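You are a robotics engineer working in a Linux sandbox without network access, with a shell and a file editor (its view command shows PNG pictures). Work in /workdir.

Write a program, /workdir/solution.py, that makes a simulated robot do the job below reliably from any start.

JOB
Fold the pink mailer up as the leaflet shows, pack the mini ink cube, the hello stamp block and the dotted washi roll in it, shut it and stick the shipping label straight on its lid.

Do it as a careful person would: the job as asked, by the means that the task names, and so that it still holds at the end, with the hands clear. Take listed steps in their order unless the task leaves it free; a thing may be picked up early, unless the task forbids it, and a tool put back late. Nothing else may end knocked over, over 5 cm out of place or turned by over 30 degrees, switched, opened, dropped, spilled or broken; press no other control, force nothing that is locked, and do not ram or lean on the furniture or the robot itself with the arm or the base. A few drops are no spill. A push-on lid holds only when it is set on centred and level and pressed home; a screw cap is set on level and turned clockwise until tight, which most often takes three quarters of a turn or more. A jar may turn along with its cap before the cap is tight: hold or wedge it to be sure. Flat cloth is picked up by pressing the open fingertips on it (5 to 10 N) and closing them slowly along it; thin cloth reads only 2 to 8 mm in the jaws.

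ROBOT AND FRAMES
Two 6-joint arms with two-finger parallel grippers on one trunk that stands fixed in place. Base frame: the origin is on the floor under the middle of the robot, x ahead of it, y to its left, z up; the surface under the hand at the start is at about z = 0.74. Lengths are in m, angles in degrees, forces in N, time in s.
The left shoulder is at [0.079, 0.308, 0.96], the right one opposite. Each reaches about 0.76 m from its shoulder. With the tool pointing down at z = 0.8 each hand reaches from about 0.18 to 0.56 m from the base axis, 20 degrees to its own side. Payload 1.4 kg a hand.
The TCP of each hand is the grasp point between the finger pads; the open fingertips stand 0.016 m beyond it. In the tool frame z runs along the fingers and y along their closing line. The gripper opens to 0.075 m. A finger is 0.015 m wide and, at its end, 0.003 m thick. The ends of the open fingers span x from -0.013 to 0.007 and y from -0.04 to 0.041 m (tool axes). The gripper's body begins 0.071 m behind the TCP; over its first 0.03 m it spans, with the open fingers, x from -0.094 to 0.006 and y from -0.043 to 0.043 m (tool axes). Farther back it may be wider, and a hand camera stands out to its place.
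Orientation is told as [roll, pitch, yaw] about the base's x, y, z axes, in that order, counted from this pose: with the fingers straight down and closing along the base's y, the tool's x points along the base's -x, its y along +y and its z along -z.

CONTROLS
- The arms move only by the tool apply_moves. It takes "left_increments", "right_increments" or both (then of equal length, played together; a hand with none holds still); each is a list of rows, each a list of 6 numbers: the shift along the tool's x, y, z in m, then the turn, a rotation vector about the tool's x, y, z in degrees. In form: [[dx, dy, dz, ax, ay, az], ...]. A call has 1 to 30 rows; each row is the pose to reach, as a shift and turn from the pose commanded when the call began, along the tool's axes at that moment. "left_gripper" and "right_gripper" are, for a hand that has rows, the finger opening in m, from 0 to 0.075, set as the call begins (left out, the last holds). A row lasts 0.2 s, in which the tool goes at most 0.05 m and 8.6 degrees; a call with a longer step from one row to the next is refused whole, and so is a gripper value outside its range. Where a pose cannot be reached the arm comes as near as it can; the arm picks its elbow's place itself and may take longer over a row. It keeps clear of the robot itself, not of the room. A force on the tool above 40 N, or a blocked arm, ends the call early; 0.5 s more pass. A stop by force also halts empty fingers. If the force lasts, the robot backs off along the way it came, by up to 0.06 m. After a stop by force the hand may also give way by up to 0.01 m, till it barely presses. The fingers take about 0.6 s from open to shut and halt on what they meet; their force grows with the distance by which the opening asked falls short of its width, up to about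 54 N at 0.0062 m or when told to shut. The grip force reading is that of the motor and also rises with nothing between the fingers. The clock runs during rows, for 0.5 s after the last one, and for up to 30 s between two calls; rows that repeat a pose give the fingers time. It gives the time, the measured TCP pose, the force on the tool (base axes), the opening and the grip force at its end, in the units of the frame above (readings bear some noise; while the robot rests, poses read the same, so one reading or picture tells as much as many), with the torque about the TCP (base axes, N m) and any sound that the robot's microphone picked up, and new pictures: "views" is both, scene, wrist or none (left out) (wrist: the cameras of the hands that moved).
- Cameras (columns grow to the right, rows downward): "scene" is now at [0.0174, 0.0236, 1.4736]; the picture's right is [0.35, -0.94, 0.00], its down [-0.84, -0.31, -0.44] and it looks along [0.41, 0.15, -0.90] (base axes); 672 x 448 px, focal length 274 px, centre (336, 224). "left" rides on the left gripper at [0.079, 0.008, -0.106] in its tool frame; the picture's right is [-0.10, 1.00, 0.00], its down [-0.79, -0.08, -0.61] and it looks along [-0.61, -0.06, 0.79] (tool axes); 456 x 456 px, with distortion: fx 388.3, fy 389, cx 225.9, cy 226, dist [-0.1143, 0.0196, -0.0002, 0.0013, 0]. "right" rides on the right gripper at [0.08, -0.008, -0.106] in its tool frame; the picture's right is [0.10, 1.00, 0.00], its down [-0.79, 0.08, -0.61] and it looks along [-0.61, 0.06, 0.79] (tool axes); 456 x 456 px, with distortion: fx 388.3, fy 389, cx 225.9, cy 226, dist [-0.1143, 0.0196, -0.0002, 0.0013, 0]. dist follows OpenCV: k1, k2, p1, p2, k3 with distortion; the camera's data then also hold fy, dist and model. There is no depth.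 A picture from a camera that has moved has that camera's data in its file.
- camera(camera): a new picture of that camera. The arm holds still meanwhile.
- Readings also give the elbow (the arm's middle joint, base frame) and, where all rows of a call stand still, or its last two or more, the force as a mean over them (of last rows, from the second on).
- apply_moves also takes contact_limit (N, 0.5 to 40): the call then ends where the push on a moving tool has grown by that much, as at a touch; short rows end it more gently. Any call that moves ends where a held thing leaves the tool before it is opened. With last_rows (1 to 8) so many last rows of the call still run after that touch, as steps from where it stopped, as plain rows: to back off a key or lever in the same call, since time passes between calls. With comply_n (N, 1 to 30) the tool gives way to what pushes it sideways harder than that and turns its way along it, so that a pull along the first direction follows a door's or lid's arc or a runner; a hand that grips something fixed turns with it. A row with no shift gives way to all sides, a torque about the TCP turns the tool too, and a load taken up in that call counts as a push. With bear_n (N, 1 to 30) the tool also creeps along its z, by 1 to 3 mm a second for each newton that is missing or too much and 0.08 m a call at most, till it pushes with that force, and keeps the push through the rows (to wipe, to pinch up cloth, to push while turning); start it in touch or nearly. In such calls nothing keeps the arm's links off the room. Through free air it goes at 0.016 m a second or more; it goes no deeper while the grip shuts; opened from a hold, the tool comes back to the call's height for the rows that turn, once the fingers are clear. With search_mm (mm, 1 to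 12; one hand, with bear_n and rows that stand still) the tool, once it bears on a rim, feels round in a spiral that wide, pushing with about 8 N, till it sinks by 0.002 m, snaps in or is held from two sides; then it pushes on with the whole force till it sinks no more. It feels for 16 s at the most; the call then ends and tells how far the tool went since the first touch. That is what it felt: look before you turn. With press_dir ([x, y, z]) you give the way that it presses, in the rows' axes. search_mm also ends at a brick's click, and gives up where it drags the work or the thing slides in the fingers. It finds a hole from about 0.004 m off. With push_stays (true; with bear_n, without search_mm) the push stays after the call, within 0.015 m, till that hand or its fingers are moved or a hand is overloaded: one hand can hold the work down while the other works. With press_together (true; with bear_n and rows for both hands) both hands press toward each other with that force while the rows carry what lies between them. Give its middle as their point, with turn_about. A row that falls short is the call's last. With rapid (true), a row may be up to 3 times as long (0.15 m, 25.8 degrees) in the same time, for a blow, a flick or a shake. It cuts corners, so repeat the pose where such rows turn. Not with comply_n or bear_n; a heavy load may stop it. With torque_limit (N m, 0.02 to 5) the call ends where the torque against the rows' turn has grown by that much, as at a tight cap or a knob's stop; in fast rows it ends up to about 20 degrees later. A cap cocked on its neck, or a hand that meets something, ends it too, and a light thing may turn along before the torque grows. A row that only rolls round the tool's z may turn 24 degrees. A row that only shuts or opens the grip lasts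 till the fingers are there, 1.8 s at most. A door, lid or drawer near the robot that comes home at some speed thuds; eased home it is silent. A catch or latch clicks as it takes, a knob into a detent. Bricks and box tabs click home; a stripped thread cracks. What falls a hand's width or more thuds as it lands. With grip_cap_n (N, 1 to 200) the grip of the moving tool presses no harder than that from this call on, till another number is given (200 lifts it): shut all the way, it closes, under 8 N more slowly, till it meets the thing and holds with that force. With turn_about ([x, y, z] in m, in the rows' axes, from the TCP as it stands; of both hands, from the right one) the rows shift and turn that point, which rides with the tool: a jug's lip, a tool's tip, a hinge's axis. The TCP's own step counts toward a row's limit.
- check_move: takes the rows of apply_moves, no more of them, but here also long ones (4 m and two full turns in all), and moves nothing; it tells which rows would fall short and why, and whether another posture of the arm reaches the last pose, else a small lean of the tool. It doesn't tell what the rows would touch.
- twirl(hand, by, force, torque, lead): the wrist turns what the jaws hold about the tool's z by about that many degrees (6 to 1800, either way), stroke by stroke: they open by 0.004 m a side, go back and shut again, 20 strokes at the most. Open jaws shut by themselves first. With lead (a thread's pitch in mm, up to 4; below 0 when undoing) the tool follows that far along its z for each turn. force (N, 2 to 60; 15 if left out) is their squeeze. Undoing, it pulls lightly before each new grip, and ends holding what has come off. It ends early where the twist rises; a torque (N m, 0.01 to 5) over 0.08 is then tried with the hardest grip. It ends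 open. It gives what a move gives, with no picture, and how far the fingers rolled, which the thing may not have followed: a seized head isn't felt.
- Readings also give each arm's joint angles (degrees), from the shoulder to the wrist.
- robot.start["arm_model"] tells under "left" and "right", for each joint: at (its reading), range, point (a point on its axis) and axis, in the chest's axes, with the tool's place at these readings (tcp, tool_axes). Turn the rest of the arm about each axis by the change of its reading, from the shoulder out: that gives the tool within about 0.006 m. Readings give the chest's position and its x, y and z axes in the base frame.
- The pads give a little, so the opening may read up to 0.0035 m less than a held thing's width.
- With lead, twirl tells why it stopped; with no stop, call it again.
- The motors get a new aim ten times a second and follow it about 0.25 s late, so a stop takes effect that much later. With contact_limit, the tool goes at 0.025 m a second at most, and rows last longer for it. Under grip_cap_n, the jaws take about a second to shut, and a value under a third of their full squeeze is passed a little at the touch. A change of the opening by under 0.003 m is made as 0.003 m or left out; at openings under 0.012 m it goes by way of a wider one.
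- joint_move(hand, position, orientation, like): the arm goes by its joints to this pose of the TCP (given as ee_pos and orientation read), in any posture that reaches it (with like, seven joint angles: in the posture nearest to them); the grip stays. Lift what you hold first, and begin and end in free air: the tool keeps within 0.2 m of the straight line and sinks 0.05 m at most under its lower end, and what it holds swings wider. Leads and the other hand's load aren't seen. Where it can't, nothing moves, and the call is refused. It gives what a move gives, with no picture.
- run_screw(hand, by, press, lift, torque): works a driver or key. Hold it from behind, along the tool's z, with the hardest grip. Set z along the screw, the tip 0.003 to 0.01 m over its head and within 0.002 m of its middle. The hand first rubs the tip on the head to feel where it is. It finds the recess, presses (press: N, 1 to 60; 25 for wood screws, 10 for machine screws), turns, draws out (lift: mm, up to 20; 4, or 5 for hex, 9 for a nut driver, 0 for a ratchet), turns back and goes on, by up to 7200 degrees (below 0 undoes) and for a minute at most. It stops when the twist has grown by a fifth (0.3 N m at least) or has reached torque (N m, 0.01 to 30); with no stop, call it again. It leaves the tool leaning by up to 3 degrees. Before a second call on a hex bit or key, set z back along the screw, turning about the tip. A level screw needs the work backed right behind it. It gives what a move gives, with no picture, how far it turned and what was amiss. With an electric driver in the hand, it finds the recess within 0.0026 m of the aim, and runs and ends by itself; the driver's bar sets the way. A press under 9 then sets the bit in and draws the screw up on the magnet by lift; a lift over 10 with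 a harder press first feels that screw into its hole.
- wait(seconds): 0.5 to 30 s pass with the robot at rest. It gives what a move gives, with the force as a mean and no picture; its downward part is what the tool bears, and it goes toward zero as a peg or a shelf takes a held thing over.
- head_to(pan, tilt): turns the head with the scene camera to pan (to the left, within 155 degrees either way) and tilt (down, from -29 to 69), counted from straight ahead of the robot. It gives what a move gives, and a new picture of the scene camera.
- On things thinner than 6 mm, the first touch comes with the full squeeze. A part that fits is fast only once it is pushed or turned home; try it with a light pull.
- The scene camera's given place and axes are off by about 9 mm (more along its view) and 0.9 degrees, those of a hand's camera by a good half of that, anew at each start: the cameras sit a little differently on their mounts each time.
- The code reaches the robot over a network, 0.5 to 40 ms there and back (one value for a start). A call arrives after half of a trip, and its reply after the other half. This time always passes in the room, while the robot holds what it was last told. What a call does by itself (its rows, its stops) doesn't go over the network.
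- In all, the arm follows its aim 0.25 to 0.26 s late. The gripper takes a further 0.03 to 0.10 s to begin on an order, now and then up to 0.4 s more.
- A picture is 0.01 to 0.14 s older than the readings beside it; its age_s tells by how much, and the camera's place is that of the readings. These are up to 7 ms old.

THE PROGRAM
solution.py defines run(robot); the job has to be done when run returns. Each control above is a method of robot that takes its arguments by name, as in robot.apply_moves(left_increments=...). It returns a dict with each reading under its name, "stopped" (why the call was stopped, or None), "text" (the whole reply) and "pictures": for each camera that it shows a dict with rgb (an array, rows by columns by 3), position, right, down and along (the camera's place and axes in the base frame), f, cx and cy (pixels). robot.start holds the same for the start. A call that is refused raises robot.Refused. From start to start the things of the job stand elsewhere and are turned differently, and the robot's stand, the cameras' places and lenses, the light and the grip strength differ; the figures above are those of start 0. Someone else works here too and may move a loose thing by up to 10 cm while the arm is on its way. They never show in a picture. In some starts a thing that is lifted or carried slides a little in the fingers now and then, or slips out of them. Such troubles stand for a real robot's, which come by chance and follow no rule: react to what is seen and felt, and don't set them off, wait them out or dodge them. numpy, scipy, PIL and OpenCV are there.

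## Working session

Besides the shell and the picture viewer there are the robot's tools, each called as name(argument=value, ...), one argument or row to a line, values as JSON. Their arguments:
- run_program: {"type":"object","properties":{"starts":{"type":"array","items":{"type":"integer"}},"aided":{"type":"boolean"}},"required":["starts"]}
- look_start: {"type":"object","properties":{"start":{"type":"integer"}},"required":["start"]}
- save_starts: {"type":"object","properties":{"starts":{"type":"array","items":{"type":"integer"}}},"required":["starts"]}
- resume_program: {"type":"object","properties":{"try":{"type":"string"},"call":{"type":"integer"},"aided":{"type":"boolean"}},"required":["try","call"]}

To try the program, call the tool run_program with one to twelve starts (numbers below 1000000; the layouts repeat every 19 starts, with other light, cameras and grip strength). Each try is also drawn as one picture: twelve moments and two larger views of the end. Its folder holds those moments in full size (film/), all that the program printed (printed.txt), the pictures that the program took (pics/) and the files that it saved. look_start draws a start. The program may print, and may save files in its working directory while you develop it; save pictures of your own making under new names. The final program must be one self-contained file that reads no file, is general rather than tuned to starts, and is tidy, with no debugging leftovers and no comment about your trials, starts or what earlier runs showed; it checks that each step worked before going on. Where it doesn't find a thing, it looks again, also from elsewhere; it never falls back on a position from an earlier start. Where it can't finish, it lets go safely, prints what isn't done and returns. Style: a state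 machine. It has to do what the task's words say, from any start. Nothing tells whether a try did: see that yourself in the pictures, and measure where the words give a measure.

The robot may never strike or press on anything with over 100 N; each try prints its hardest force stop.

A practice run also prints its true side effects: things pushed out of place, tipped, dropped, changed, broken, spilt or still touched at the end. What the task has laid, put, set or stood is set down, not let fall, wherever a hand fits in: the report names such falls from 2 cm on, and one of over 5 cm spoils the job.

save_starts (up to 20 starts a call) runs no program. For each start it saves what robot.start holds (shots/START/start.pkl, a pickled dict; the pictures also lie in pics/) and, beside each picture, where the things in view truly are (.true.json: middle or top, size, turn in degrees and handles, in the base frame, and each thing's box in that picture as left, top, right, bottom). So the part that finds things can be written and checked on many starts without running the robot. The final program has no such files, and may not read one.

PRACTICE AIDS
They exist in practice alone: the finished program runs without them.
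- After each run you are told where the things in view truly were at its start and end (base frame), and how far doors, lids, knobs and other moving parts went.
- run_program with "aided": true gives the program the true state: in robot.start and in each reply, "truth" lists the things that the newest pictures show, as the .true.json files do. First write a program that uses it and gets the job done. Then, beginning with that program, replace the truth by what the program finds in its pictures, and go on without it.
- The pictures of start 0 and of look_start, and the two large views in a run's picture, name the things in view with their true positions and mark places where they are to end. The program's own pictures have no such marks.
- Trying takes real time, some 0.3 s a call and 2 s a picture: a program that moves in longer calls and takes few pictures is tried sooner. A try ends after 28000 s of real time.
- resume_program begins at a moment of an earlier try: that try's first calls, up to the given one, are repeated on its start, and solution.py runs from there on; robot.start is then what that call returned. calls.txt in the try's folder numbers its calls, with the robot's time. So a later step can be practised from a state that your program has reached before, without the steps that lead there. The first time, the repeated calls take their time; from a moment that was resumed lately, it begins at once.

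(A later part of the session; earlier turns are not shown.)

resume_program(
  try="029_start1",
  call=164,
  aided=true,
)

```text
start 1: the program ran to its end; ended at 253 s after 29 calls; force stops 0; side effects: km box front is still touched; km box left side is still touched; km box left inner is still touched; picture: runs/036_start1/film.png
truly, at the start (base frame, m): pink mailer middle [0.352, 0.001, 0.75], turned -89.0 degrees; mini ink cube middle [0.571, 0.204, 0.758], turned 100.0 degrees; pink mailer inside top [0.356, 0.001, 0.752], turned -89.0 degrees; hello stamp block middle [0.514, 0.273, 0.758], turned 81.0 degrees; dotted washi roll middle [0.395, 0.386, 0.757], turned 137.0 degrees; shipping label middle [0.446, -0.313, 0.824], turned -89.0 degrees; pink mailer right front ear middle [0.277, -0.102, 0.75], turned to -0.0 degrees (shut 90.0, open 0.0); pink mailer front wall middle [0.274, 0.0, 0.75], turned to 0.0 degrees (shut 90.0, open 0.0); pink mailer right outer wall middle [0.353, -0.109, 0.75], turned to 0.0 degrees (shut 90.0, open 0.0); pink mailer right wall top middle [0.354, -0.139, 0.75], turned to -0.0 degrees (shut 90.0, open 0.0); pink mailer right inner wall middle [0.354, -0.168, 0.75], turned to -0.0 degrees (shut 90.0, open 0.0); pink mailer right back ear middle [0.43, -0.1, 0.75], turned to 0.0 degrees (shut 90.0, open 0.0); pink mailer left front ear middle [0.274, 0.102, 0.75], turned to -0.0 degrees (shut 90.0, open 0.0); pink mailer back wall middle [0.43, 0.002, 0.75], turned to -0.0 degrees (shut 90.0, open 0.0); green project mat middle [0.427, 0.002, 0.744], turned -89.0 degrees; pink mailer left inner wall middle [0.35, 0.17, 0.75], turned to -0.0 degrees (shut 90.0, open 0.0)
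truly, at the end (base frame, m): pink mailer middle [0.354, 0.002, 0.75], turned -90.0 degrees; pink mailer inside top [0.358, 0.002, 0.752], turned -90.0 degrees; hello stamp block middle [0.514, 0.273, 0.758], turned 81.0 degrees; pink mailer left front ear middle [0.325, 0.082, 0.775], turned to 89.4 degrees (shut 90.0, open 0.0); pink mailer left inner wall middle [0.354, 0.073, 0.781], turned to 96.0 degrees (shut 90.0, open 0.0); pink mailer left outer wall middle [0.354, 0.086, 0.777], turned to 88.8 degrees (shut 90.0, open 0.0); pink mailer left wall top middle [0.354, 0.083, 0.805], turned to 70.4 degrees (shut 90.0, open 0.0); pink mailer front wall middle [0.303, 0.002, 0.777], turned to 91.7 degrees (shut 90.0, open 0.0); pink mailer right front ear middle [0.3, -0.1, 0.776], turned to -8.6 degrees (shut 90.0, open 0.0); pink mailer right outer wall middle [0.354, -0.108, 0.751], turned to 0.0 degrees (shut 90.0, open 0.0); pink mailer left back ear middle [0.43, 0.104, 0.751], turned to 0.0 degrees (shut 90.0, open 0.0); pink mailer right wall top middle [0.354, -0.138, 0.751], turned to -0.0 degrees (shut 90.0, open 0.0); green project mat middle [0.427, 0.002, 0.744], turned -89.0 degrees; pink mailer back wall middle [0.432, 0.002, 0.75], turned to 0.0 degrees (shut 90.0, open 0.0); pink mailer right inner wall middle [0.354, -0.167, 0.751], turned to -0.0 degrees (shut 90.0, open 0.0); pink mailer right back ear middle [0.43, -0.1, 0.751], turned to 0.0 degrees (shut 90.0, open 0.0)
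truly, parts that move: pink mailer right front ear turns from 90 (shut) to 0 (open) degrees: -0 at the start, -8.6 to -0 on the way, -8.6 at the end; pink mailer front wall turns from 90 (shut) to 0 (open) degrees: 0 at the start, 0 to 91.7 on the way, 91.7 at the end; pink mailer right outer wall turns from 90 (shut) to 0 (open) degrees: 0 at the start, 0 to 0 on the way, 0 at the end; pink mailer right wall top turns from 90 (shut) to 0 (open) degrees: -0 at the start, -0 to -0 on the way, -0 at the end; pink mailer right inner wall turns from 90 (shut) to 0 (open) degrees: -0 at the start, -0 to -0 on the way, -0 at the end; pink mailer right back ear turns from 90 (shut) to 0 (open) degrees: 0 at the start, 0 to 0 on the way, 0 at the end; pink mailer left front ear turns from 90 (shut) to 0 (open) degrees: -0 at the start, -0 to 89.8 on the way, 89.4 at the end; pink mailer back wall turns from 90 (shut) to 0 (open) degrees: -0 at the start, -0 to -0 on the way, 0 at the end
```

```bash
cd /workdir && cat $(dev/last)/log.txt | cut -c1-150
```

```text
pinch [76.5, 80.8, 79.3, 10.3, 89.5] [-24.1  78.2  63. ] 49.7 0.2 T353,2,0
34 [76.5, 87.3, 66.7, 68.8, 88.6] [-23.5  74.9  38.4] 33.9 0.6 T353,2,0
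26 [76.6, 88.2, 65.5, 77.2, 89.6] [-23.6  72.9  36. ] 26.200000000000003 0.7 T353,2,0
== checkpoint 175 26 t=238.7
  call 176 apply_moves {'stopped': 'stopped in row 1 (left hand): the held thing left the tool; the commanded pose is now the measured one', 'stopped 
18 [76.8, 89.0, 56.9, 103.1, 89.2] [-22.9  76.3  33. ] 17.8 3.0 T353,2,0 z1 t0
78 [77.2, 89.0, 57.9, 104.0, 89.2] [-22.6  76.3  30. ] 17.8 2.8 T353,2,0
80 [79.6, 88.9, 65.6, 98.7, 89.2] [-22.2  76.4  27.3] 17.8 0.7 T353,2,0
82 [81.8, 88.8, 68.0, 97.0, 89.2] [-22.1  76.6  26.4] 17.8 0.4 T353,2,0
84 [84.1, 88.8, 70.7, 96.3, 89.2] [-22.5  76.9  23.7] 17.5 0.4 T353,2,0
86 [85.9, 88.7, 70.6, 96.1, 89.3] [-22.2  76.7  23.6] 17.8 0.8 T353,2,0 z1 t0
88 [88.4, 88.7, 70.5, 96.0, 89.3] [-21.6  76.8  23.4] 17.8 0.6 T353,2,0
90 [90.1, 88.7, 70.5, 95.9, 89.4] [-21.4  76.8  23.4] 17.8 0.8 T353,2,0
93 [91.7, 88.8, 70.4, 96.0, 89.4] [-21.1  76.8  23.3] 17.8 0.9 T354,2,0
```

```bash
cd /workdir && dev/build.py lib && cat > tmp/p1.py <<'EOF'
import sys; sys.path.insert(0,'/workdir/dev')
from plan import *
def padpose(p,az,g,lean,tilt):
    # edge outward normal az; camera to az+90
    s=about(vec(*p),tilt*vec(-sin(az),cos(az),0))@stance(p,az+90,lean,az+90)
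    y=s[:3,1]; k=-np.sign(y@vec(cos(az),sin(az),0))
    return s@frame((0,k*g/2,0))
for X in(300,320,345):
  B=boxat(X,0,0)
  HA=stance((-28,-58,3),-35,50,-120)
  for lean in(20,35,45):
    check(f'X{X} pad lean{lean}',B,{'left':padpose((192,90,3),19,40,lean,5),'right':HA},gaps={'left':40})
  for a in(20,45,70,90):
    p=(51.5+141*cos(a)+6,90,141*sin(a)-20)
    check(f'X{X} second {a}',B,{'left':stance(p,100,45,90),'right':HA},A(back=a))
  for a in(100,120,135,142):
    p=(51.5+62*cos(a)+4*sin(a),55,62*sin(a)-4*cos(a))
    check(f'X{X} over {a}',B,{'left':stance(p,90,45,np.interp(a,(100,130),(65,90))),'right':HA},A(back=a))
EOF
python3 tmp/p1.py
```

```text
X300 pad lean20 | l room 49 lw:0#0 | r room 6 plate 0 floor:0#1 | hh 60
X300 pad lean35 | l room 59 lw:0#0 | r room 6 plate 0 floor:0#1 | hh 60
X300 pad lean45 | l room 50 lw:0#1 | r room 6 plate 0 floor:0#1 | hh 60
X300 second 20 | l room 45 lw:4#1 | r room 6 plate 0 floor:0#1 | hh 60
X300 second 45 | l room 45 lw:3#1 | r room 6 plate 0 floor:0#1 | hh 60
X300 second 70 | l room 46 lw:1#1 | r room 6 plate 0 floor:0#1 | hh 60
X300 second 90 | l room 46 lw:0#1 | r room 6 plate 0 floor:0#1 | hh 60
X300 over 100 | l room 43 back:4#0 lid:0#1 lw:0#7 | r room 6 plate 0 floor:0#1 | hh 60
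X300 over 120 | l room 46 back:3#0 lid:0#1 lw:0#7 | r room 6 plate 0 floor:0#1 | hh 60
X300 over 135 | l room 38 back:4#0 lid:0#1 lw:3#1 | r room 6 plate 0 floor:0#1 rw:0#7 | hh 60
X300 over 142 | l room 36 lid:0#1 lw:4#1 | r room 6 plate 0 floor:0#1 lid:0#7 rw:0#7 | hh 60
X320 pad lean20 | l room 45 lw:0#0 | r room 9 plate 0 floor:0#1 | hh 60
X320 pad lean35 | l room 58 lw:0#0 | r room 9 plate 0 floor:0#1 | hh 60
X320 pad lean45 | l room 50 lw:0#1 | r room 9 plate 0 floor:0#1 | hh 60
X320 second 20 | l room 45 lw:4#1 | r room 9 plate 0 floor:0#1 | hh 60
X320 second 45 | l room 45 lw:3#1 | r room 9 plate 0 floor:0#1 | hh 60
X320 second 70 | l room 45 lw:1#1 | r room 9 plate 0 floor:0#1 | hh 60
X320 second 90 | l room 46 lw:0#1 | r room 9 plate 0 floor:0#1 | hh 60
X320 over 100 | l room 41 back:4#0 lid:0#1 lw:0#7 | r room 9 plate 0 floor:0#1 | hh 60
X320 over 120 | l room 46 back:3#0 lid:0#1 lw:0#7 | r room 9 plate 0 floor:0#1 | hh 60
X320 over 135 | l room 43 back:4#0 lid:0#1 lw:3#1 | r room 9 plate 0 floor:0#1 rw:0#7 | hh 60
X320 over 142 | l room 41 lid:0#1 lw:4#1 | r room 9 plate 0 floor:0#1 lid:0#7 rw:0#7 | hh 60
X345 pad lean20 | l room 39 lw:0#0 | r room 12 plate 0 floor:0#1 | hh 60
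X345 pad lean35 | l room 58 lw:0#0 | r room 12 plate 0 floor:0#1 | hh 60
X345 pad lean45 | l room 50 lw:0#1 | r room 12 plate 0 floor:0#1 | hh 60
X345 second 20 | l room 44 lw:4#1 | r room 12 plate 0 floor:0#1 | hh 60
X345 second 45 | l room 45 lw:3#1 | r room 12 plate 0 floor:0#1 | hh 60
X345 second 70 | l room 45 lw:1#1 | r room 12 plate 0 floor:0#1 | hh 60
X345 second 90 | l room 46 lw:0#1 | r room 12 plate 0 floor:0#1 | hh 60
X345 over 100 | l room 36 back:4#0 lid:0#1 lw:0#7 | r room 12 plate 0 floor:0#1 | hh 60
X345 over 120 | l room 45 back:3#0 lid:0#1 lw:0#7 | r room 12 plate 0 floor:0#1 | hh 60
X345 over 135 | l room 49 back:4#0 lid:0#1 lw:3#1 | r room 12 plate 0 floor:0#1 rw:0#7 | hh 60
X345 over 142 | l room 47 lid:0#1 lw:4#1 | r room 12 plate 0 floor:0#1 lid:0#7 rw:0#7 | hh 60
```

```bash
cd /workdir && ls && ls src dev runs | head -100 && wc -l src/* dev/*.py && cat src/10_geometry.py src/20_mailer.py
```

```text
dev
pics
runs
shots
solution.py
src
start0
tmp
dev:
build.py
cam0.py
e1.py
e2.py
e3.py
e_ear.py
e_front.py
geo.py
harness.py
kin.py
last
lib.py
lib0.py
mont.py
plan.py
tab.py

runs:
002_start1
003_start0
004_start0
005_start0
006_start1
006_start2
006_start9
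007_start1
008_start1
009_start1
010_start1
011_start1
012_start1
013_start1
014_start1
015_start1
016_start1
017_start1
018_start1
019_start1
020_start1
021_start1
022_start1
023_start1
024_start1
025_start1
026_start1
027_start1
028_start1
029_start1
030_start1
031_start1
032_start1
033_start1
034_start1
035_start1
036_start1

src:
10_geometry.py
20_mailer.py
30_vision.py
40_tracker.py
50_motion.py
60_job.py
   196 src/10_geometry.py
   102 src/20_mailer.py
   126 src/30_vision.py
   200 src/40_tracker.py
   198 src/50_motion.py
    34 src/60_job.py
    10 dev/build.py
    18 dev/cam0.py
    20 dev/e1.py
    35 dev/e2.py
    12 dev/e3.py
    31 dev/e_ear.py
    33 dev/e_front.py
    21 dev/geo.py
    91 dev/harness.py
    25 dev/kin.py
   947 dev/lib.py
    34 dev/lib0.py
    14 dev/mont.py
    54 dev/plan.py
    17 dev/tab.py
  2218 total
import re

import cv2
import numpy as np
from scipy.ndimage import map_coordinates
from scipy.spatial.transform import Rotation

# Lengths are in mm and angles in degrees. The world frame is the base frame with z = 0 on the mat.
MAT_HEIGHT = 749.0
HANDS = ("left", "right")
SIDE = {"left": 1, "right": -1}
OTHER = {"left": "right", "right": "left"}
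EX, EY, EZ = np.eye(3)
DOWN = np.diag([-1.0, 1.0, -1.0])
TIP_BEYOND_TCP = 16.0
OPEN = 75.0


class Trouble(Exception):
    """A step did not work."""


def vec(*values):
    return np.array(values, float)


def norm(v):
    return np.linalg.norm(v, axis=-1)


def unit(v):
    v = np.asarray(v, float)
    return v / np.maximum(norm(v), 1e-9)[..., None]


def cross(a, b):
    return vec(a[1] * b[2] - a[2] * b[1], a[2] * b[0] - a[0] * b[2], a[0] * b[1] - a[1] * b[0])


def sin(angle):
    return np.sin(np.radians(angle))


def cos(angle):
    return np.cos(np.radians(angle))


def atan2(y, x):
    return np.degrees(np.arctan2(y, x))


def wrap(angle, period=360.0):
    return (angle + period / 2) % period - period / 2


def turn(rotvec):
    """Rotation matrix of a rotation vector."""
    return cv2.Rodrigues(np.radians(np.asarray(rotvec, float)))[0]


def rotvec_of(rotation):
    return Rotation.from_matrix(rotation).as_rotvec(degrees=True)


def frame(origin=(0, 0, 0), rotation=np.eye(3)):
    pose = np.eye(4)
    pose[:3, :3], pose[:3, 3] = rotation, origin
    return pose


def inverse(pose):
    return frame(-pose[:3, :3].T @ pose[:3, 3], pose[:3, :3].T)


def about(point, rotvec):
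    """The motion that turns about an axis through a point."""
    rotation = turn(rotvec)
    return frame(point - rotation @ point, rotation)


def place(pose, points):
    return np.asarray(points, float) @ pose[:3, :3].T + pose[:3, 3]


def shifted(pose, shift):
    return frame(shift) @ pose


def blend(a, b, share):
    rotation = a[:3, :3] @ turn(share * rotvec_of(a[:3, :3].T @ b[:3, :3]))
    return frame(a[:3, 3] + share * (b[:3, 3] - a[:3, 3]), rotation)


def apart(a, b):
    """Distance and angle between two poses."""
    cosine = (np.sum(a[:3, :3] * b[:3, :3]) - 1) / 2
    return norm(a[:3, 3] - b[:3, 3]), np.degrees(np.arccos(np.clip(cosine, -1, 1)))


def to_world(position):
    return 1000 * np.asarray(position, float) - MAT_HEIGHT * EZ


# ---------------------------------------------------------------------------------------------
# Kinematics. A hand's pose has the tool's axes and its origin midway between the fingers' ends.

SHOULDER = {hand: vec(60, 300 * SIDE[hand], 960 - MAT_HEIGHT) for hand in HANDS}
JOINT_RANGE = np.array([[-148, 173], [-88, 118], [2, 175], [-88, 88], [2, 178], [-118, 118]], float)
LINKS = vec(20, 264, np.hypot(245, 60), 74, 0)
FOREARM_BEND = atan2(60, 245)
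WRIST_TO_TIP = vec(44, 0, 166.3 + TIP_BEYOND_TCP)
LINK_MASS = (1.47, 0.98, 0.47, 0.4, 0.8)
JOINT_FLEX = vec(0.04, 0.04, 0.05, 0.4, 0.4, 0.4)  # degrees per N m
JOINT_PLAY = vec(0.16, 0, 0, 0.08, 0.09, 0)


class Chain:
    """An arm at given joint angles: the joints' points and axes and the hand's pose."""

    def __init__(self, hand, q, links=LINKS, mount=np.eye(4)):
        sense = -SIDE[hand]
        out = vec(cos(q[0]), sense * sin(q[0]), 0)
        across = vec(-out[1], out[0], 0)
        pitch = q[1] + q[2] + q[3]
        slopes = vec(90, q[1], q[1] + q[2] - FOREARM_BEND, pitch, pitch + 90)
        ways = np.outer(sin(slopes), out) + np.outer(cos(slopes), EZ)
        steps = ways[:4] * links[:4, None]
        steps[0] += links[4] * across
        points = SHOULDER[hand] + np.cumsum([np.zeros(3), *steps, np.zeros(3)], axis=0)
        z = ways[3] * sin(q[4]) + sense * across * cos(q[4])
        x = ways[4] * cos(q[5]) + sense * cross(z, ways[4]) * sin(q[5])
        rotation = np.array([x, cross(z, x), z]).T
        self.points = place(mount, points)
        self.axes = np.array([sense * EZ, across, across, across, sense * ways[4], sense * z]) @ mount[:3, :3].T
        self.ways = np.array([*ways[:4], across]) @ mount[:3, :3].T
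        self.pose = mount @ frame(points[5] + rotation @ WRIST_TO_TIP, rotation)

    def levers(self, point):
        """Motion of a point of the hand in mm per radian of each joint."""
        return np.cross(self.axes, point - self.points)

    def gravity(self):
        """Torque of the arm's weight on each joint in N m."""
        p, z = self.points, self.pose[:3, 2]
        centres = np.array([(p[1] + p[2]) / 2, (p[2] + p[3]) / 2, 0.2 * p[3] + 0.8 * p[4], p[4] + 5 * z, p[4] + 80 * z])
        torque = np.zeros(6)
        for joint in range(1, 6):
            moment = np.dot(LINK_MASS[joint - 1:], centres[joint - 1:] - p[joint])
            torque[joint] = cross(moment, -0.00981 * EZ) @ self.axes[joint]
        return torque


def solve_arm(hand, pose):
    """Joint angles of the nominal arm for a pose, and how far they stay inside its limits."""
    sense = -SIDE[hand]
    x, z = pose[:3, 0], pose[:3, 2]
    wrist = pose[:3, 3] - pose[:3, :3] @ WRIST_TO_TIP - SHOULDER[hand]
    swing = atan2(wrist[1], wrist[0])
    out = vec(cos(swing), sin(swing), 0)
    sideways = np.degrees(np.arcsin(np.clip(z[1] * out[0] - z[0] * out[1], -1, 1)))
    pitch = atan2(z @ out, z[2]) % 360
    reach, rise = wrist @ out - LINKS[0] - LINKS[3] * sin(pitch), wrist[2] - LINKS[3] * cos(pitch)
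    upper, fore, span = LINKS[1], LINKS[2], np.hypot(reach, rise)
    bend = np.degrees(np.arccos(np.clip((span ** 2 - upper ** 2 - fore ** 2) / (2 * upper * fore), -1, 1)))
    lift = atan2(reach, rise) - atan2(fore * sin(bend), upper + fore * cos(bend))
    unrolled = out * cos(pitch) - EZ * sin(pitch)
    roll = atan2(cross(unrolled, x) @ z, unrolled @ x)
    elbow = bend + FOREARM_BEND
    q = vec(sense * swing, lift, elbow, pitch - lift - elbow, 90 - sense * sideways, sense * roll)
    return q, min((q - JOINT_RANGE[:, 0]).min(), (JOINT_RANGE[:, 1] - q).min(), upper + fore - span)


def read_pose(reply, hand):
    rotation = Rotation.from_euler("xyz", reply[hand + "_orientation"], degrees=True).as_matrix() @ DOWN
    return frame(to_world(reply[hand + "_ee_pos"]) + TIP_BEYOND_TCP * rotation[:, 2], rotation)


def read_joints(reply, hand):
    """Joint angles, refined by the position reading, which has finer steps than they have."""
    q = (np.delete(reply[hand + "_joint angles"], 2) * 3 + solve_arm(hand, read_pose(reply, hand))[0]) / 4
    chain = Chain(hand, q)
    tcp = place(chain.pose, -TIP_BEYOND_TCP * EZ)
    levers = np.radians(chain.levers(tcp))
    miss = to_world(reply[hand + "_ee_pos"]) - tcp
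    return q + levers @ np.linalg.solve(levers.T @ levers + np.eye(3), miss)


def true_chain(hand, q, errors, swing=0.0):
    """The real arm at read joint angles; swing is the way (-1 to 1) the first joint last went."""
    load = Chain(hand, q).gravity()
    play = np.tanh(20 * load)
    play[0] = -swing
    mount = frame(errors[0:3]) @ about(SHOULDER[hand], errors[3:6])
    return Chain(hand, q + errors[6:12] + JOINT_FLEX * load + JOINT_PLAY * play, LINKS + errors[12:17], mount)


# ---------------------------------------------------------------------------------------------
# The mailer. Its frame lies on the mat under the middle of its floor, x towards the lid, y left.

CARD = 2.7
HALF_DEPTH, HALF_WIDTH, WALL = 51.5, 83.2, 53.1
EAR_HINGE, TOP_HINGE, INNER_HINGE, INNER_END = 80.0, 136.3, 143.2, 194.1
LID_HINGE, FLAP_HINGE, FLAP_END, WING_HINGE = 104.6, 204.2, 251.0, 71.9


class Panel:
    """A stiff part of the blank: its outline as it lies flat and the crease that it hangs on."""

    def __init__(self, parent, pivot, axis, outline, holes=()):
        self.parent = parent
        self.pivot, self.axis = vec(*pivot, CARD / 2), vec(*axis, 0)
        self.outline = np.array(outline, float)
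        self.holes = [np.array(hole, float) for hole in holes]

    def covers(self, points):
        a, b = self.outline, np.roll(self.outline, -1, axis=0)
        x, y = points[:, :1], points[:, 1:2]
        meets = a[:, 0] + (y - a[:, 1]) * (b[:, 0] - a[:, 0]) / (b[:, 1] - a[:, 1] + 1e-12)
        return (((a[:, 1] > y) != (b[:, 1] > y)) & (x < meets)).sum(axis=1) % 2 == 1

    def rim(self, step=3.0):
        """Points along the panel's edges, each with the edge's outward normal."""
        rows = []
        for index, loop in enumerate([self.outline] + self.holes):
            outward = np.sign(cv2.contourArea(loop.astype(np.float32), oriented=True)) * (-1 if index else 1)
            for a, b in zip(loop, np.roll(loop, -1, axis=0)):
                length, way = norm(b - a), unit(b - a)
                count = int((length - 2) / step)
                for k in range(count):
                    point = a + way * (1.5 + (k + 0.5) / count * (length - 3))
                    rows.append([*point, outward * way[1], -outward * way[0]])
        return np.array(rows)


def make_panels():
    def both_halves(half):
        return half + [(x, -y) for x, y in half[::-1] if y]

    d, w = HALF_DEPTH, HALF_WIDTH
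    slot = np.array([(-10.5, 75.4), (10.5, 75.4), (10.5, 79.8), (-10.5, 79.8)])
    ear = np.array([(54.6, 80), (54.5, 122.5), (58.5, 127.1), (86.5, 127.1), (101, 102), (102.3, 80)])
    wing = np.array([(107.3, 71.9), (108.9, 80.1), (113.7, 89.2), (123.2, 99), (135.1, 107.6), (149.3, 115.8),
                     (182.4, 115.8), (197.7, 71.9)])
    outer = np.array([(-52.6, w), (-53, TOP_HINGE), (53, TOP_HINGE), (52.6, w)])
    top = np.array([(-48.7, TOP_HINGE), (-48.7, INNER_HINGE), (48.7, INNER_HINGE), (48.7, TOP_HINGE)])
    inner = np.array([(-48.7, INNER_HINGE), (-45.8, INNER_END), (-9.5, INNER_END), (-8, 197.3), (8, 197.3),
                      (9.5, INNER_END), (45.8, INNER_END), (48.7, INNER_HINGE)])
    front = [(-93.3, 0), (-94.5, 5.2), (-98.8, 9.5), (-104.3, 10.8), (-104.3, 80), (-d, 80)]
    flap = [(FLAP_HINGE, 67.4), (229.6, 67.5), (237.6, 65.6), (244.7, 60.8), (249.2, 53.9), (FLAP_END, 45.8)]
    panels = {
        "floor": Panel(None, (0, 0), (0, 0), both_halves([(-d, w), (d, w)]), [slot, slot * (1, -1)]),
        "front": Panel("floor", (-d, 0), (0, 1), both_halves(front)),
        "back": Panel("floor", (d, 0), (0, -1), both_halves([(d, 80), (LID_HINGE, 80)])),
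        "lid": Panel("back", (LID_HINGE, 0), (0, -1), both_halves([(LID_HINGE, 71.9), (FLAP_HINGE, 71.9)])),
        "flap": Panel("lid", (FLAP_HINGE, 0), (0, -1), both_halves(flap)),
    }
    for side, s in SIDE.items():
        panels[side + " outer"] = Panel("floor", (0, s * w), (s, 0), outer * (1, s))
        panels[side + " top"] = Panel(side + " outer", (0, s * TOP_HINGE), (s, 0), top * (1, s))
        panels[side + " inner"] = Panel(side + " top", (0, s * INNER_HINGE), (s, 0), inner * (1, s))
        panels[side + " front ear"] = Panel("front", (0, s * EAR_HINGE), (s, 0), ear * (-1, s))
        panels[side + " back ear"] = Panel("back", (0, s * EAR_HINGE), (s, 0), ear * (1, s))
        panels[side + " wing"] = Panel("lid", (0, s * WING_HINGE), (s, 0), wing * (1, s))
    return panels


PANELS = make_panels()
CREASES = list(PANELS)[1:]
RIMS = {name: panel.rim() for name, panel in PANELS.items()}


def lineage(name):
    """The creases between the floor and a panel."""
    return [] if name == "floor" else lineage(PANELS[name].parent) + [name]


def folded(base, angles):
    """For each panel, the motion from the flat blank's frame to where the panel is."""
    poses = {"floor": base}
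    for name in CREASES:
        panel = PANELS[name]
        poses[name] = poses[panel.parent] @ about(panel.pivot, panel.axis * angles.get(name, 0.0))
    return poses


def first_hit(poses, eye, points, skip=None):
    """Where the sight lines to the points first meet card, as a share of their length."""
    nearest = np.full(len(points), np.inf)
    for name, pose in poses.items():
        if name != skip:
            back = inverse(pose)
            start, ends = place(back, eye), place(back, points)
            share = (CARD / 2 - start[2]) / (ends[:, 2] - start[2] + 1e-9)
            hit = (share > 0) & PANELS[name].covers(start[:2] + share[:, None] * (ends - start)[:, :2])
            nearest[hit] = np.minimum(nearest[hit], share[hit])
    return nearest
```

```bash
cd /workdir && cat src/30_vision.py src/40_tracker.py
```

```text
# ---------------------------------------------------------------------------------------------
# The robot's own shape, as convex lumps

CAMERA_MOUNT = {
    "left": frame((78.92, 7.38, -121.79), turn((-28.412, -31.349, 91.751))),
    "right": frame((80.97, -7.25, -122.88), turn((-30.532, -27.698, 81.105))),
}
FINGER_LUMPS = (  # x, z and thickness
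    ((6, 0, 1.8), (-6, 0, 1.8), (7, -25, 6), (-30, -25, 7)),
    ((7, -25, 6), (-30, -25, 7), (8, -62, 21), (-55, -50, 18), (8, -80, 21), (-55, -80, 24)),
    ((-55, -50, 18), (-55, -80, 24), (-92, -66, 29), (-92, -80, 29)),
)
BASE_PLATE = ((-75, 152), (-425, 425), (85, 146))


def block(xs, ys, zs):
    return np.array([(x, y, z) for x in xs for y in ys for z in zs], float)


def drum(a, b, radius):
    u = unit(cross(b - a, vec(0.37, 0.59, 0.71)))
    angles = np.arange(0, 360, 36)
    ring = radius * (np.outer(cos(angles), u) + np.outer(sin(angles), cross(unit(b - a), u)))
    return np.vstack([a + ring, b + ring])


def hand_lumps(hand, pose, gap):
    eye = CAMERA_MOUNT[hand][:3, 3] + (2, 0, -8)
    lumps = [[(x, s * (gap / 2 + y), z) for x, z, thick in lump for y in (0, thick)]
             for lump in FINGER_LUMPS for s in (1, -1)]
    lumps += [block((-94, 8), (-gap / 2 - 29, gap / 2 + 29), (-74, -88)), block((-94, 8), (-44, 44), (-76, -102)),
              drum(vec(-44, 0, -100), vec(-44, 0, -215), 31), block((-92, -70), (-16, 16), (-100, -122)),
              eye + block((-15, 15), (-12, 12), (-15, 15)), drum(eye, vec(-20, 0, -130), 5)]
    return [place(pose, lump) for lump in lumps]


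def arm_lumps(hand, chain, gap):
    p = chain.points
    outward = SIDE[hand] * chain.axes[4]
    knuckle = p[2] + 60 * turn(-(90 - FOREARM_BEND) * chain.axes[2]) @ chain.ways[2]
    return hand_lumps(hand, chain.pose, gap) + [
        drum(p[4] + 30 * outward, p[4] + 102 * outward, 33), drum(p[3] + 10 * outward, p[4] + 10 * outward, 42),
        drum(p[3] - 45 * chain.axes[3], p[3] + 45 * chain.axes[3], 36), drum(knuckle, p[3], 40),
        np.vstack([drum(point - 52 * chain.axes[2], point + 52 * chain.axes[2], 42) for point in (p[2], knuckle)]),
        drum(p[1], p[2], 48)]


# ---------------------------------------------------------------------------------------------
# Pictures

class View:
    """One picture, its lens, and the robot's state when it was taken."""

    def __init__(self, name, picture, joints, swings, gaps):
        self.name, self.rgb = name, np.asarray(picture["rgb"])
        self.joints, self.swings, self.gaps = joints, swings, gaps
        self.focal = vec(picture["f"], picture.get("fy", picture["f"]))
        self.centre = vec(picture["cx"], picture["cy"])
        self.dist = np.asarray(picture.get("dist", np.zeros(5)), float)
        self.given = frame(to_world(picture["position"]), np.array([picture[k] for k in ("right", "down", "along")]).T)
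        self.pose = self.given

    def project(self, points):
        """Pixels of world points; those behind or far beside the camera land well outside the picture."""
        local = (np.asarray(points, float) - self.pose[:3, 3]) @ self.pose[:3, :3]
        flat = local[..., :2] / np.maximum(local[..., 2:], 1.0)
        k1, k2, p1, p2, _ = self.dist
        r2 = np.minimum((flat ** 2).sum(axis=-1, keepdims=True), 2.0)
        skew = 2 * np.clip(flat @ vec(p2, p1), -0.01, 0.01)[..., None]
        return self.centre + self.focal * (flat * (1 + k1 * r2 + k2 * r2 ** 2 + skew) + r2 * vec(p2, p1))

    def rays(self, pixels):
        flat = ((np.asarray(pixels, float) - self.centre) / self.focal).reshape(-1, 1, 2)
        flat = cv2.undistortPoints(flat, np.eye(3), self.dist)[:, 0]
        return np.c_[flat, np.ones(len(flat))] @ self.pose[:3, :3].T

    def on_level(self, pixels, height):
        rays, eye = self.rays(pixels), self.pose[:3, 3]
        return eye + rays * ((height - eye[2]) / np.minimum(rays[:, 2:], -1e-3))

    def inside(self, pixels, margin=0):
        return ((pixels >= margin) & (pixels < vec(*self.rgb.shape[1::-1]) - 1 - margin)).all(axis=-1)

    def colours(self, blur):
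        return cv2.GaussianBlur(self.rgb.astype(np.float32), (0, 0), blur)

    def mask_of(self, lumps, grow):
        mask = np.zeros(self.rgb.shape[:2], np.uint8)
        for lump in lumps:
            ahead = (lump - self.pose[:3, 3]) @ self.pose[:3, 2] > 15
            if ahead.sum() >= 3:
                cv2.fillConvexPoly(mask, cv2.convexHull(self.project(lump[ahead]).round().astype(np.int32)), 1)
        return cv2.dilate(mask, np.ones((2 * grow + 1, 2 * grow + 1), np.uint8))


def sample(image, pixels, order=1):
    return map_coordinates(image, [pixels[..., 1], pixels[..., 0]], order=order, mode="nearest")


def redness(colours):
    """Above zero on the pink card, near zero on grey things, below zero on the green mat."""
    return (colours[..., 0] - colours[..., 1]) / (colours[..., 0] + colours[..., 1] + 20)


def find_fingertips(views):
    """Pixels of the two open fingertips' corners, from pictures with differing backgrounds."""
    view = views[0]
    bright = np.percentile([v.colours(0.6).max(axis=2) for v in views], 85, axis=0)
    to_camera = view.pose @ inverse(CAMERA_MOUNT[view.name])
    across, along = np.meshgrid(np.arange(20, 60, 0.1), np.arange(-22, 18, 0.1))
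    pixels = []
    for s in (1, -1):
        grid = view.project(place(to_camera, np.stack([np.full_like(across, 6), s * across, along], axis=-1)))
        patch = sample(bright, grid)
        level = (np.percentile(patch[:60], 8) + np.percentile(patch[100:], 60)) / 2
        _, labels = cv2.connectedComponents((patch < level).astype(np.uint8))
        if not labels[0].any():
            return None
        finger = labels == np.bincount(labels[0][labels[0] > 0]).argmax()
        end = np.flatnonzero(finger.sum(axis=1) > 4).max()
        if not 35 < end < len(patch) - 5 or finger[end - 30].sum() > 75:
            return None
        pixels.append(grid[end, np.flatnonzero(finger[end - 30]).max() - 15])
    return np.array(pixels)


# ---------------------------------------------------------------------------------------------
# One estimate of the arms' errors, the cameras' mounts and the mailer's pose and folds

ARM_AT = {"left": 0, "right": 29}  # 17 kinematic errors, 6 of the camera's mount, 6 of momentary slack
SCENE_AT, BOX_AT, CREASE_AT = 58, 64, 70
ARM_SPREAD = [6, 5, 4, 0.4, 0.5, 0.5, 0.4, 0.4, 0.5, 2, 2, 2.5] + [0.55] * 5 + [5] * 3 + [0.4] * 3
SLACK = vec(0.06, 0.05, 0.03, 0.08, 0.05, 0.05)
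FINGERTIP_CORNERS = np.array([(6, 39.0, -1.1), (6, -39.0, -1.1)])


class Edges:
    """Points on the mailer's rim with the places where one picture shows them."""

    def __init__(self, view, panel, local, normal, target, found):
        self.view, self.expected = view, panel
        self.panel, self.local, self.normal, self.target = panel[found], local[found], normal[found], target[found]
        self.miss = np.zeros(found.sum())


class Tracker:
    NAMES = list(PANELS)
    MOVED_BY = np.array([[crease in lineage(name) for crease in CREASES] for name in PANELS])

    def __init__(self):
        spread = (ARM_SPREAD + list(SLACK)) * 2 + [6, 6, 10, 0.8, 0.8, 0.8] + [0.01] * (6 + len(CREASES))
        self.state = np.zeros(len(spread))
        self.cover = np.diag(np.square(spread))
        for at in ARM_AT.values():
            self.state[at + 4] = -1.0
        self.edges = []

    # -- what is known

    @property
    def box(self):
        x = self.state[BOX_AT:BOX_AT + 6]
        return frame(x[:3], turn((x[3], x[4], 0)) @ turn(x[5] * EZ))

    @property
    def angles(self):
        return dict(zip(CREASES, self.state[CREASE_AT:]))

    def panels(self):
        return folded(self.box, self.angles)

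    def errors(self, hand):
        return self.state[ARM_AT[hand]:ARM_AT[hand] + 17]

    def chain(self, hand, view):
        slack = self.state[ARM_AT[hand] + 23:ARM_AT[hand] + 29]
        return true_chain(hand, view.joints[hand] + slack, self.errors(hand), view.swings[hand])

    def aim(self, view):
        """Gives the view its true pose; returns the camera's motion per unit of each unknown."""
        spin, slide = np.zeros((2, len(self.state), 3))

        def turns(index, axes, points):
            spin[index:index + len(axes)] = np.radians(axes)
            slide[index:index + len(axes)] = np.cross(points, np.radians(axes))

        if view.name == "scene":
            at, mount = SCENE_AT, view.given
        else:
            at, chain = ARM_AT[view.name], self.chain(view.name, view)
            slide[at:at + 3], slide[at + 12:at + 17] = np.eye(3), chain.ways
            turns(at + 3, np.eye(3), chain.points[0])
            turns(at + 6, chain.axes, chain.points)
            turns(at + 23, chain.axes, chain.points)
            at, mount = at + 17, chain.pose @ CAMERA_MOUNT[view.name]
        view.pose = mount @ frame(self.state[at:at + 3], turn(self.state[at + 3:at + 6]))
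        slide[at:at + 3] = mount[:3, :3].T
        turns(at + 3, mount[:3, :3].T, view.pose[:3, 3])
        return spin, slide

    def robot_mask(self, view):
        lumps = [lump for hand in HANDS for lump in arm_lumps(hand, self.chain(hand, view), view.gaps[hand])]
        return view.mask_of(lumps + [block(*BASE_PLATE)], 2 if view.name == "scene" else 5)

    # -- what may have changed

    def reset(self, index, value, spread):
        self.state[index] = value
        self.cover[index, :] = self.cover[:, index] = 0
        self.cover[index, index] = np.square(spread)

    def put_box(self, x, y, yaw, shift, twist):
        self.reset(BOX_AT + np.arange(6), (x, y, 0, 0, 0, yaw), (shift, shift, 0.01, 0.01, 0.01, twist))

    def loosen(self, shift, twist):
        index = BOX_AT + np.array([0, 1, 5])
        self.cover[index, index] += np.square([shift, shift, twist])

    def expect(self, crease, angle=None, spread=10.0):
        index = CREASE_AT + CREASES.index(crease)
        self.reset(index, self.state[index] if angle is None else angle, spread)

    # -- what the pictures add

    def find_edges(self, view, images, reach):
        """Searches across each visible piece of rim for the step from card to what lies behind it."""
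        red, tint, hidden = images
        poses, eye = self.panels(), view.pose[:3, 3]
        parts = []
        for number, (name, pose) in enumerate(poses.items()):
            rim = RIMS[name]
            face = CARD if place(inverse(pose), eye)[2] > 0 else 0.0
            local = np.c_[rim[:, :2], np.full(len(rim), face)]
            points = place(pose, local)
            parts.append((np.full(len(rim), number), local, points, rim[:, 2:] @ pose[:3, :2].T,
                          np.tile(pose[:3, 2], (len(rim), 1))))
        panel, local, points, outward, facing = (np.concatenate(part) for part in zip(*parts))
        pixels = view.project(points)
        along = unit(view.project(points + np.cross(facing, outward)) - pixels)
        normal = np.c_[along[:, 1], -along[:, 0]]
        normal *= np.sign(((view.project(points + outward) - pixels) * normal).sum(axis=1))[:, None]
        square = np.abs((unit(points - eye) * facing).sum(axis=1))
        keep = np.flatnonzero(view.inside(pixels, 5) & (square > 0.1) & (sample(hidden, pixels, 0) == 0))
        if len(keep):
            beside = eye + view.rays(pixels[keep] + 3 * normal[keep])
            keep = keep[np.isinf(first_hit(poses, eye, beside))]
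        panel, local, pixels, normal = panel[keep], local[keep], pixels[keep], normal[keep]

        steps = np.arange(-reach - 4, reach + 4.1, 0.5)
        line = pixels[:, None] + steps[None, :, None] * normal[:, None]
        light, colour, blocked = sample(red, line), sample(tint, line), sample(hidden, line, 0)
        drop = (light[:, 6:-10] - light[:, 10:-6]) / (light[:, :-16] + 20)
        plausible = (colour[:, :-16] > 0.05) & (colour[:, 16:] < -0.08) & (blocked[:, 8:-8] == 0)
        score = drop * plausible * np.exp(-0.5 * (steps[8:-8] / reach) ** 2)
        score[:, [0, -1]] = 0
        rows, best = np.arange(len(score)), np.clip(score.argmax(axis=1), 1, score.shape[1] - 2)
        before, peak, after = (drop[rows, best + k] for k in (-1, 0, 1))
        offset = steps[8:-8][best] + 0.25 * np.clip((before - after) / np.minimum(before - 2 * peak + after, -1e-5), -2, 2)
        return Edges(view, panel, local, normal, pixels + offset[:, None] * normal, score[rows, best] > 0.08)

    def rows_for(self, view, points, normal, target):
        """Misses along the normals in pixels, and their slopes for motions of the camera and of the points."""
        spin, slide = self.aim(view)
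        pixels = view.project(points)
        slope = np.stack([((view.project(points + 0.1 * e) - pixels) * normal).sum(axis=1) / 0.1 for e in np.eye(3)], 1)
        moment = np.cross(points, slope)
        return ((target - pixels) * normal).sum(axis=1), -(slope @ slide.T + moment @ spin.T), slope, moment

    def edge_rows(self, edges):
        poses = self.panels()
        stack = np.array(list(poses.values()))[edges.panel]
        points = np.einsum("nij,nj->ni", stack[:, :3, :3], edges.local) + stack[:, :3, 3]
        edges.miss, rows, slope, moment = self.rows_for(edges.view, points, edges.normal, edges.target)
        axes = np.radians([EX, EY, EZ] + [poses[name][:3, :3] @ PANELS[name].axis for name in CREASES])
        pivots = [self.box[:3, 3]] * 3 + [place(poses[name], PANELS[name].pivot) for name in CREASES]
        rows[:, BOX_AT:BOX_AT + 3] = slope
        rows[:, BOX_AT + 3:] = moment @ axes.T + slope @ np.cross(pivots, axes).T
        rows[:, CREASE_AT:] *= self.MOVED_BY[edges.panel]
        return rows

    def update(self, views, reaches=(20, 12, 7, 4, 3)):
        """Fits all unknowns to the pictures, searching ever nearer to where the edges are expected."""
        for at in ARM_AT.values():
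            self.reset(at + 23 + np.arange(6), 0, SLACK)
        before, firmness = self.state.copy(), np.linalg.inv(self.cover)
        images = [(view.colours(0.7)[..., 0], redness(view.colours(1.0))) for view in views]
        for reach in reaches:
            self.edges = []
            for view, image in zip(views, images):
                self.aim(view)
                span = max(3, reach // 3) if view.name == "scene" else reach
                self.edges.append(self.find_edges(view, (*image, self.robot_mask(view)), span))
            for _ in range(3):
                weight, pull = firmness.copy(), firmness @ (before - self.state)
                for edges in self.edges:
                    if len(edges.miss):
                        rows = self.edge_rows(edges)
                        noise = max(0.6, reach / (15 if edges.view.name == "scene" else 5))
                        trust = 1 / (8 * (noise ** 2 + edges.miss ** 2))
                        weight += rows.T @ (rows * trust[:, None])
                        pull += rows.T @ (trust * edges.miss)
                self.state += np.linalg.solve(weight, pull)
        self.cover = np.linalg.inv(weight)
        for view in views:
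            self.aim(view)

    def fit_fingertips(self, view, pixels):
        """Ties a hand's camera to its fingers."""
        before, firmness = self.state.copy(), np.linalg.inv(self.cover)
        at = ARM_AT[view.name] + 17
        for _ in range(3):
            points = np.repeat(place(self.chain(view.name, view).pose, FINGERTIP_CORNERS), 2, axis=0)
            miss, rows, _, _ = self.rows_for(view, points, np.tile(np.eye(2), (2, 1)), np.repeat(pixels, 2, axis=0))
            rows[:, :at] = rows[:, at + 6:] = 0
            weight = firmness + rows.T @ rows / 0.6 ** 2
            self.state += np.linalg.solve(weight, firmness @ (before - self.state) + rows.T @ miss / 0.6 ** 2)
        self.cover = np.linalg.inv(weight)

    def agreement(self, *names):
        """Share and number of the expected rim points that the last pictures showed in their place."""
        numbers = [self.NAMES.index(name) for name in names or self.NAMES]
        expected = sum(np.isin(edges.expected, numbers).sum() for edges in self.edges)
        shown = sum((np.isin(edges.panel, numbers) & (np.abs(edges.miss) < 1.5)).sum() for edges in self.edges)
        return shown / max(expected, 1), shown
```

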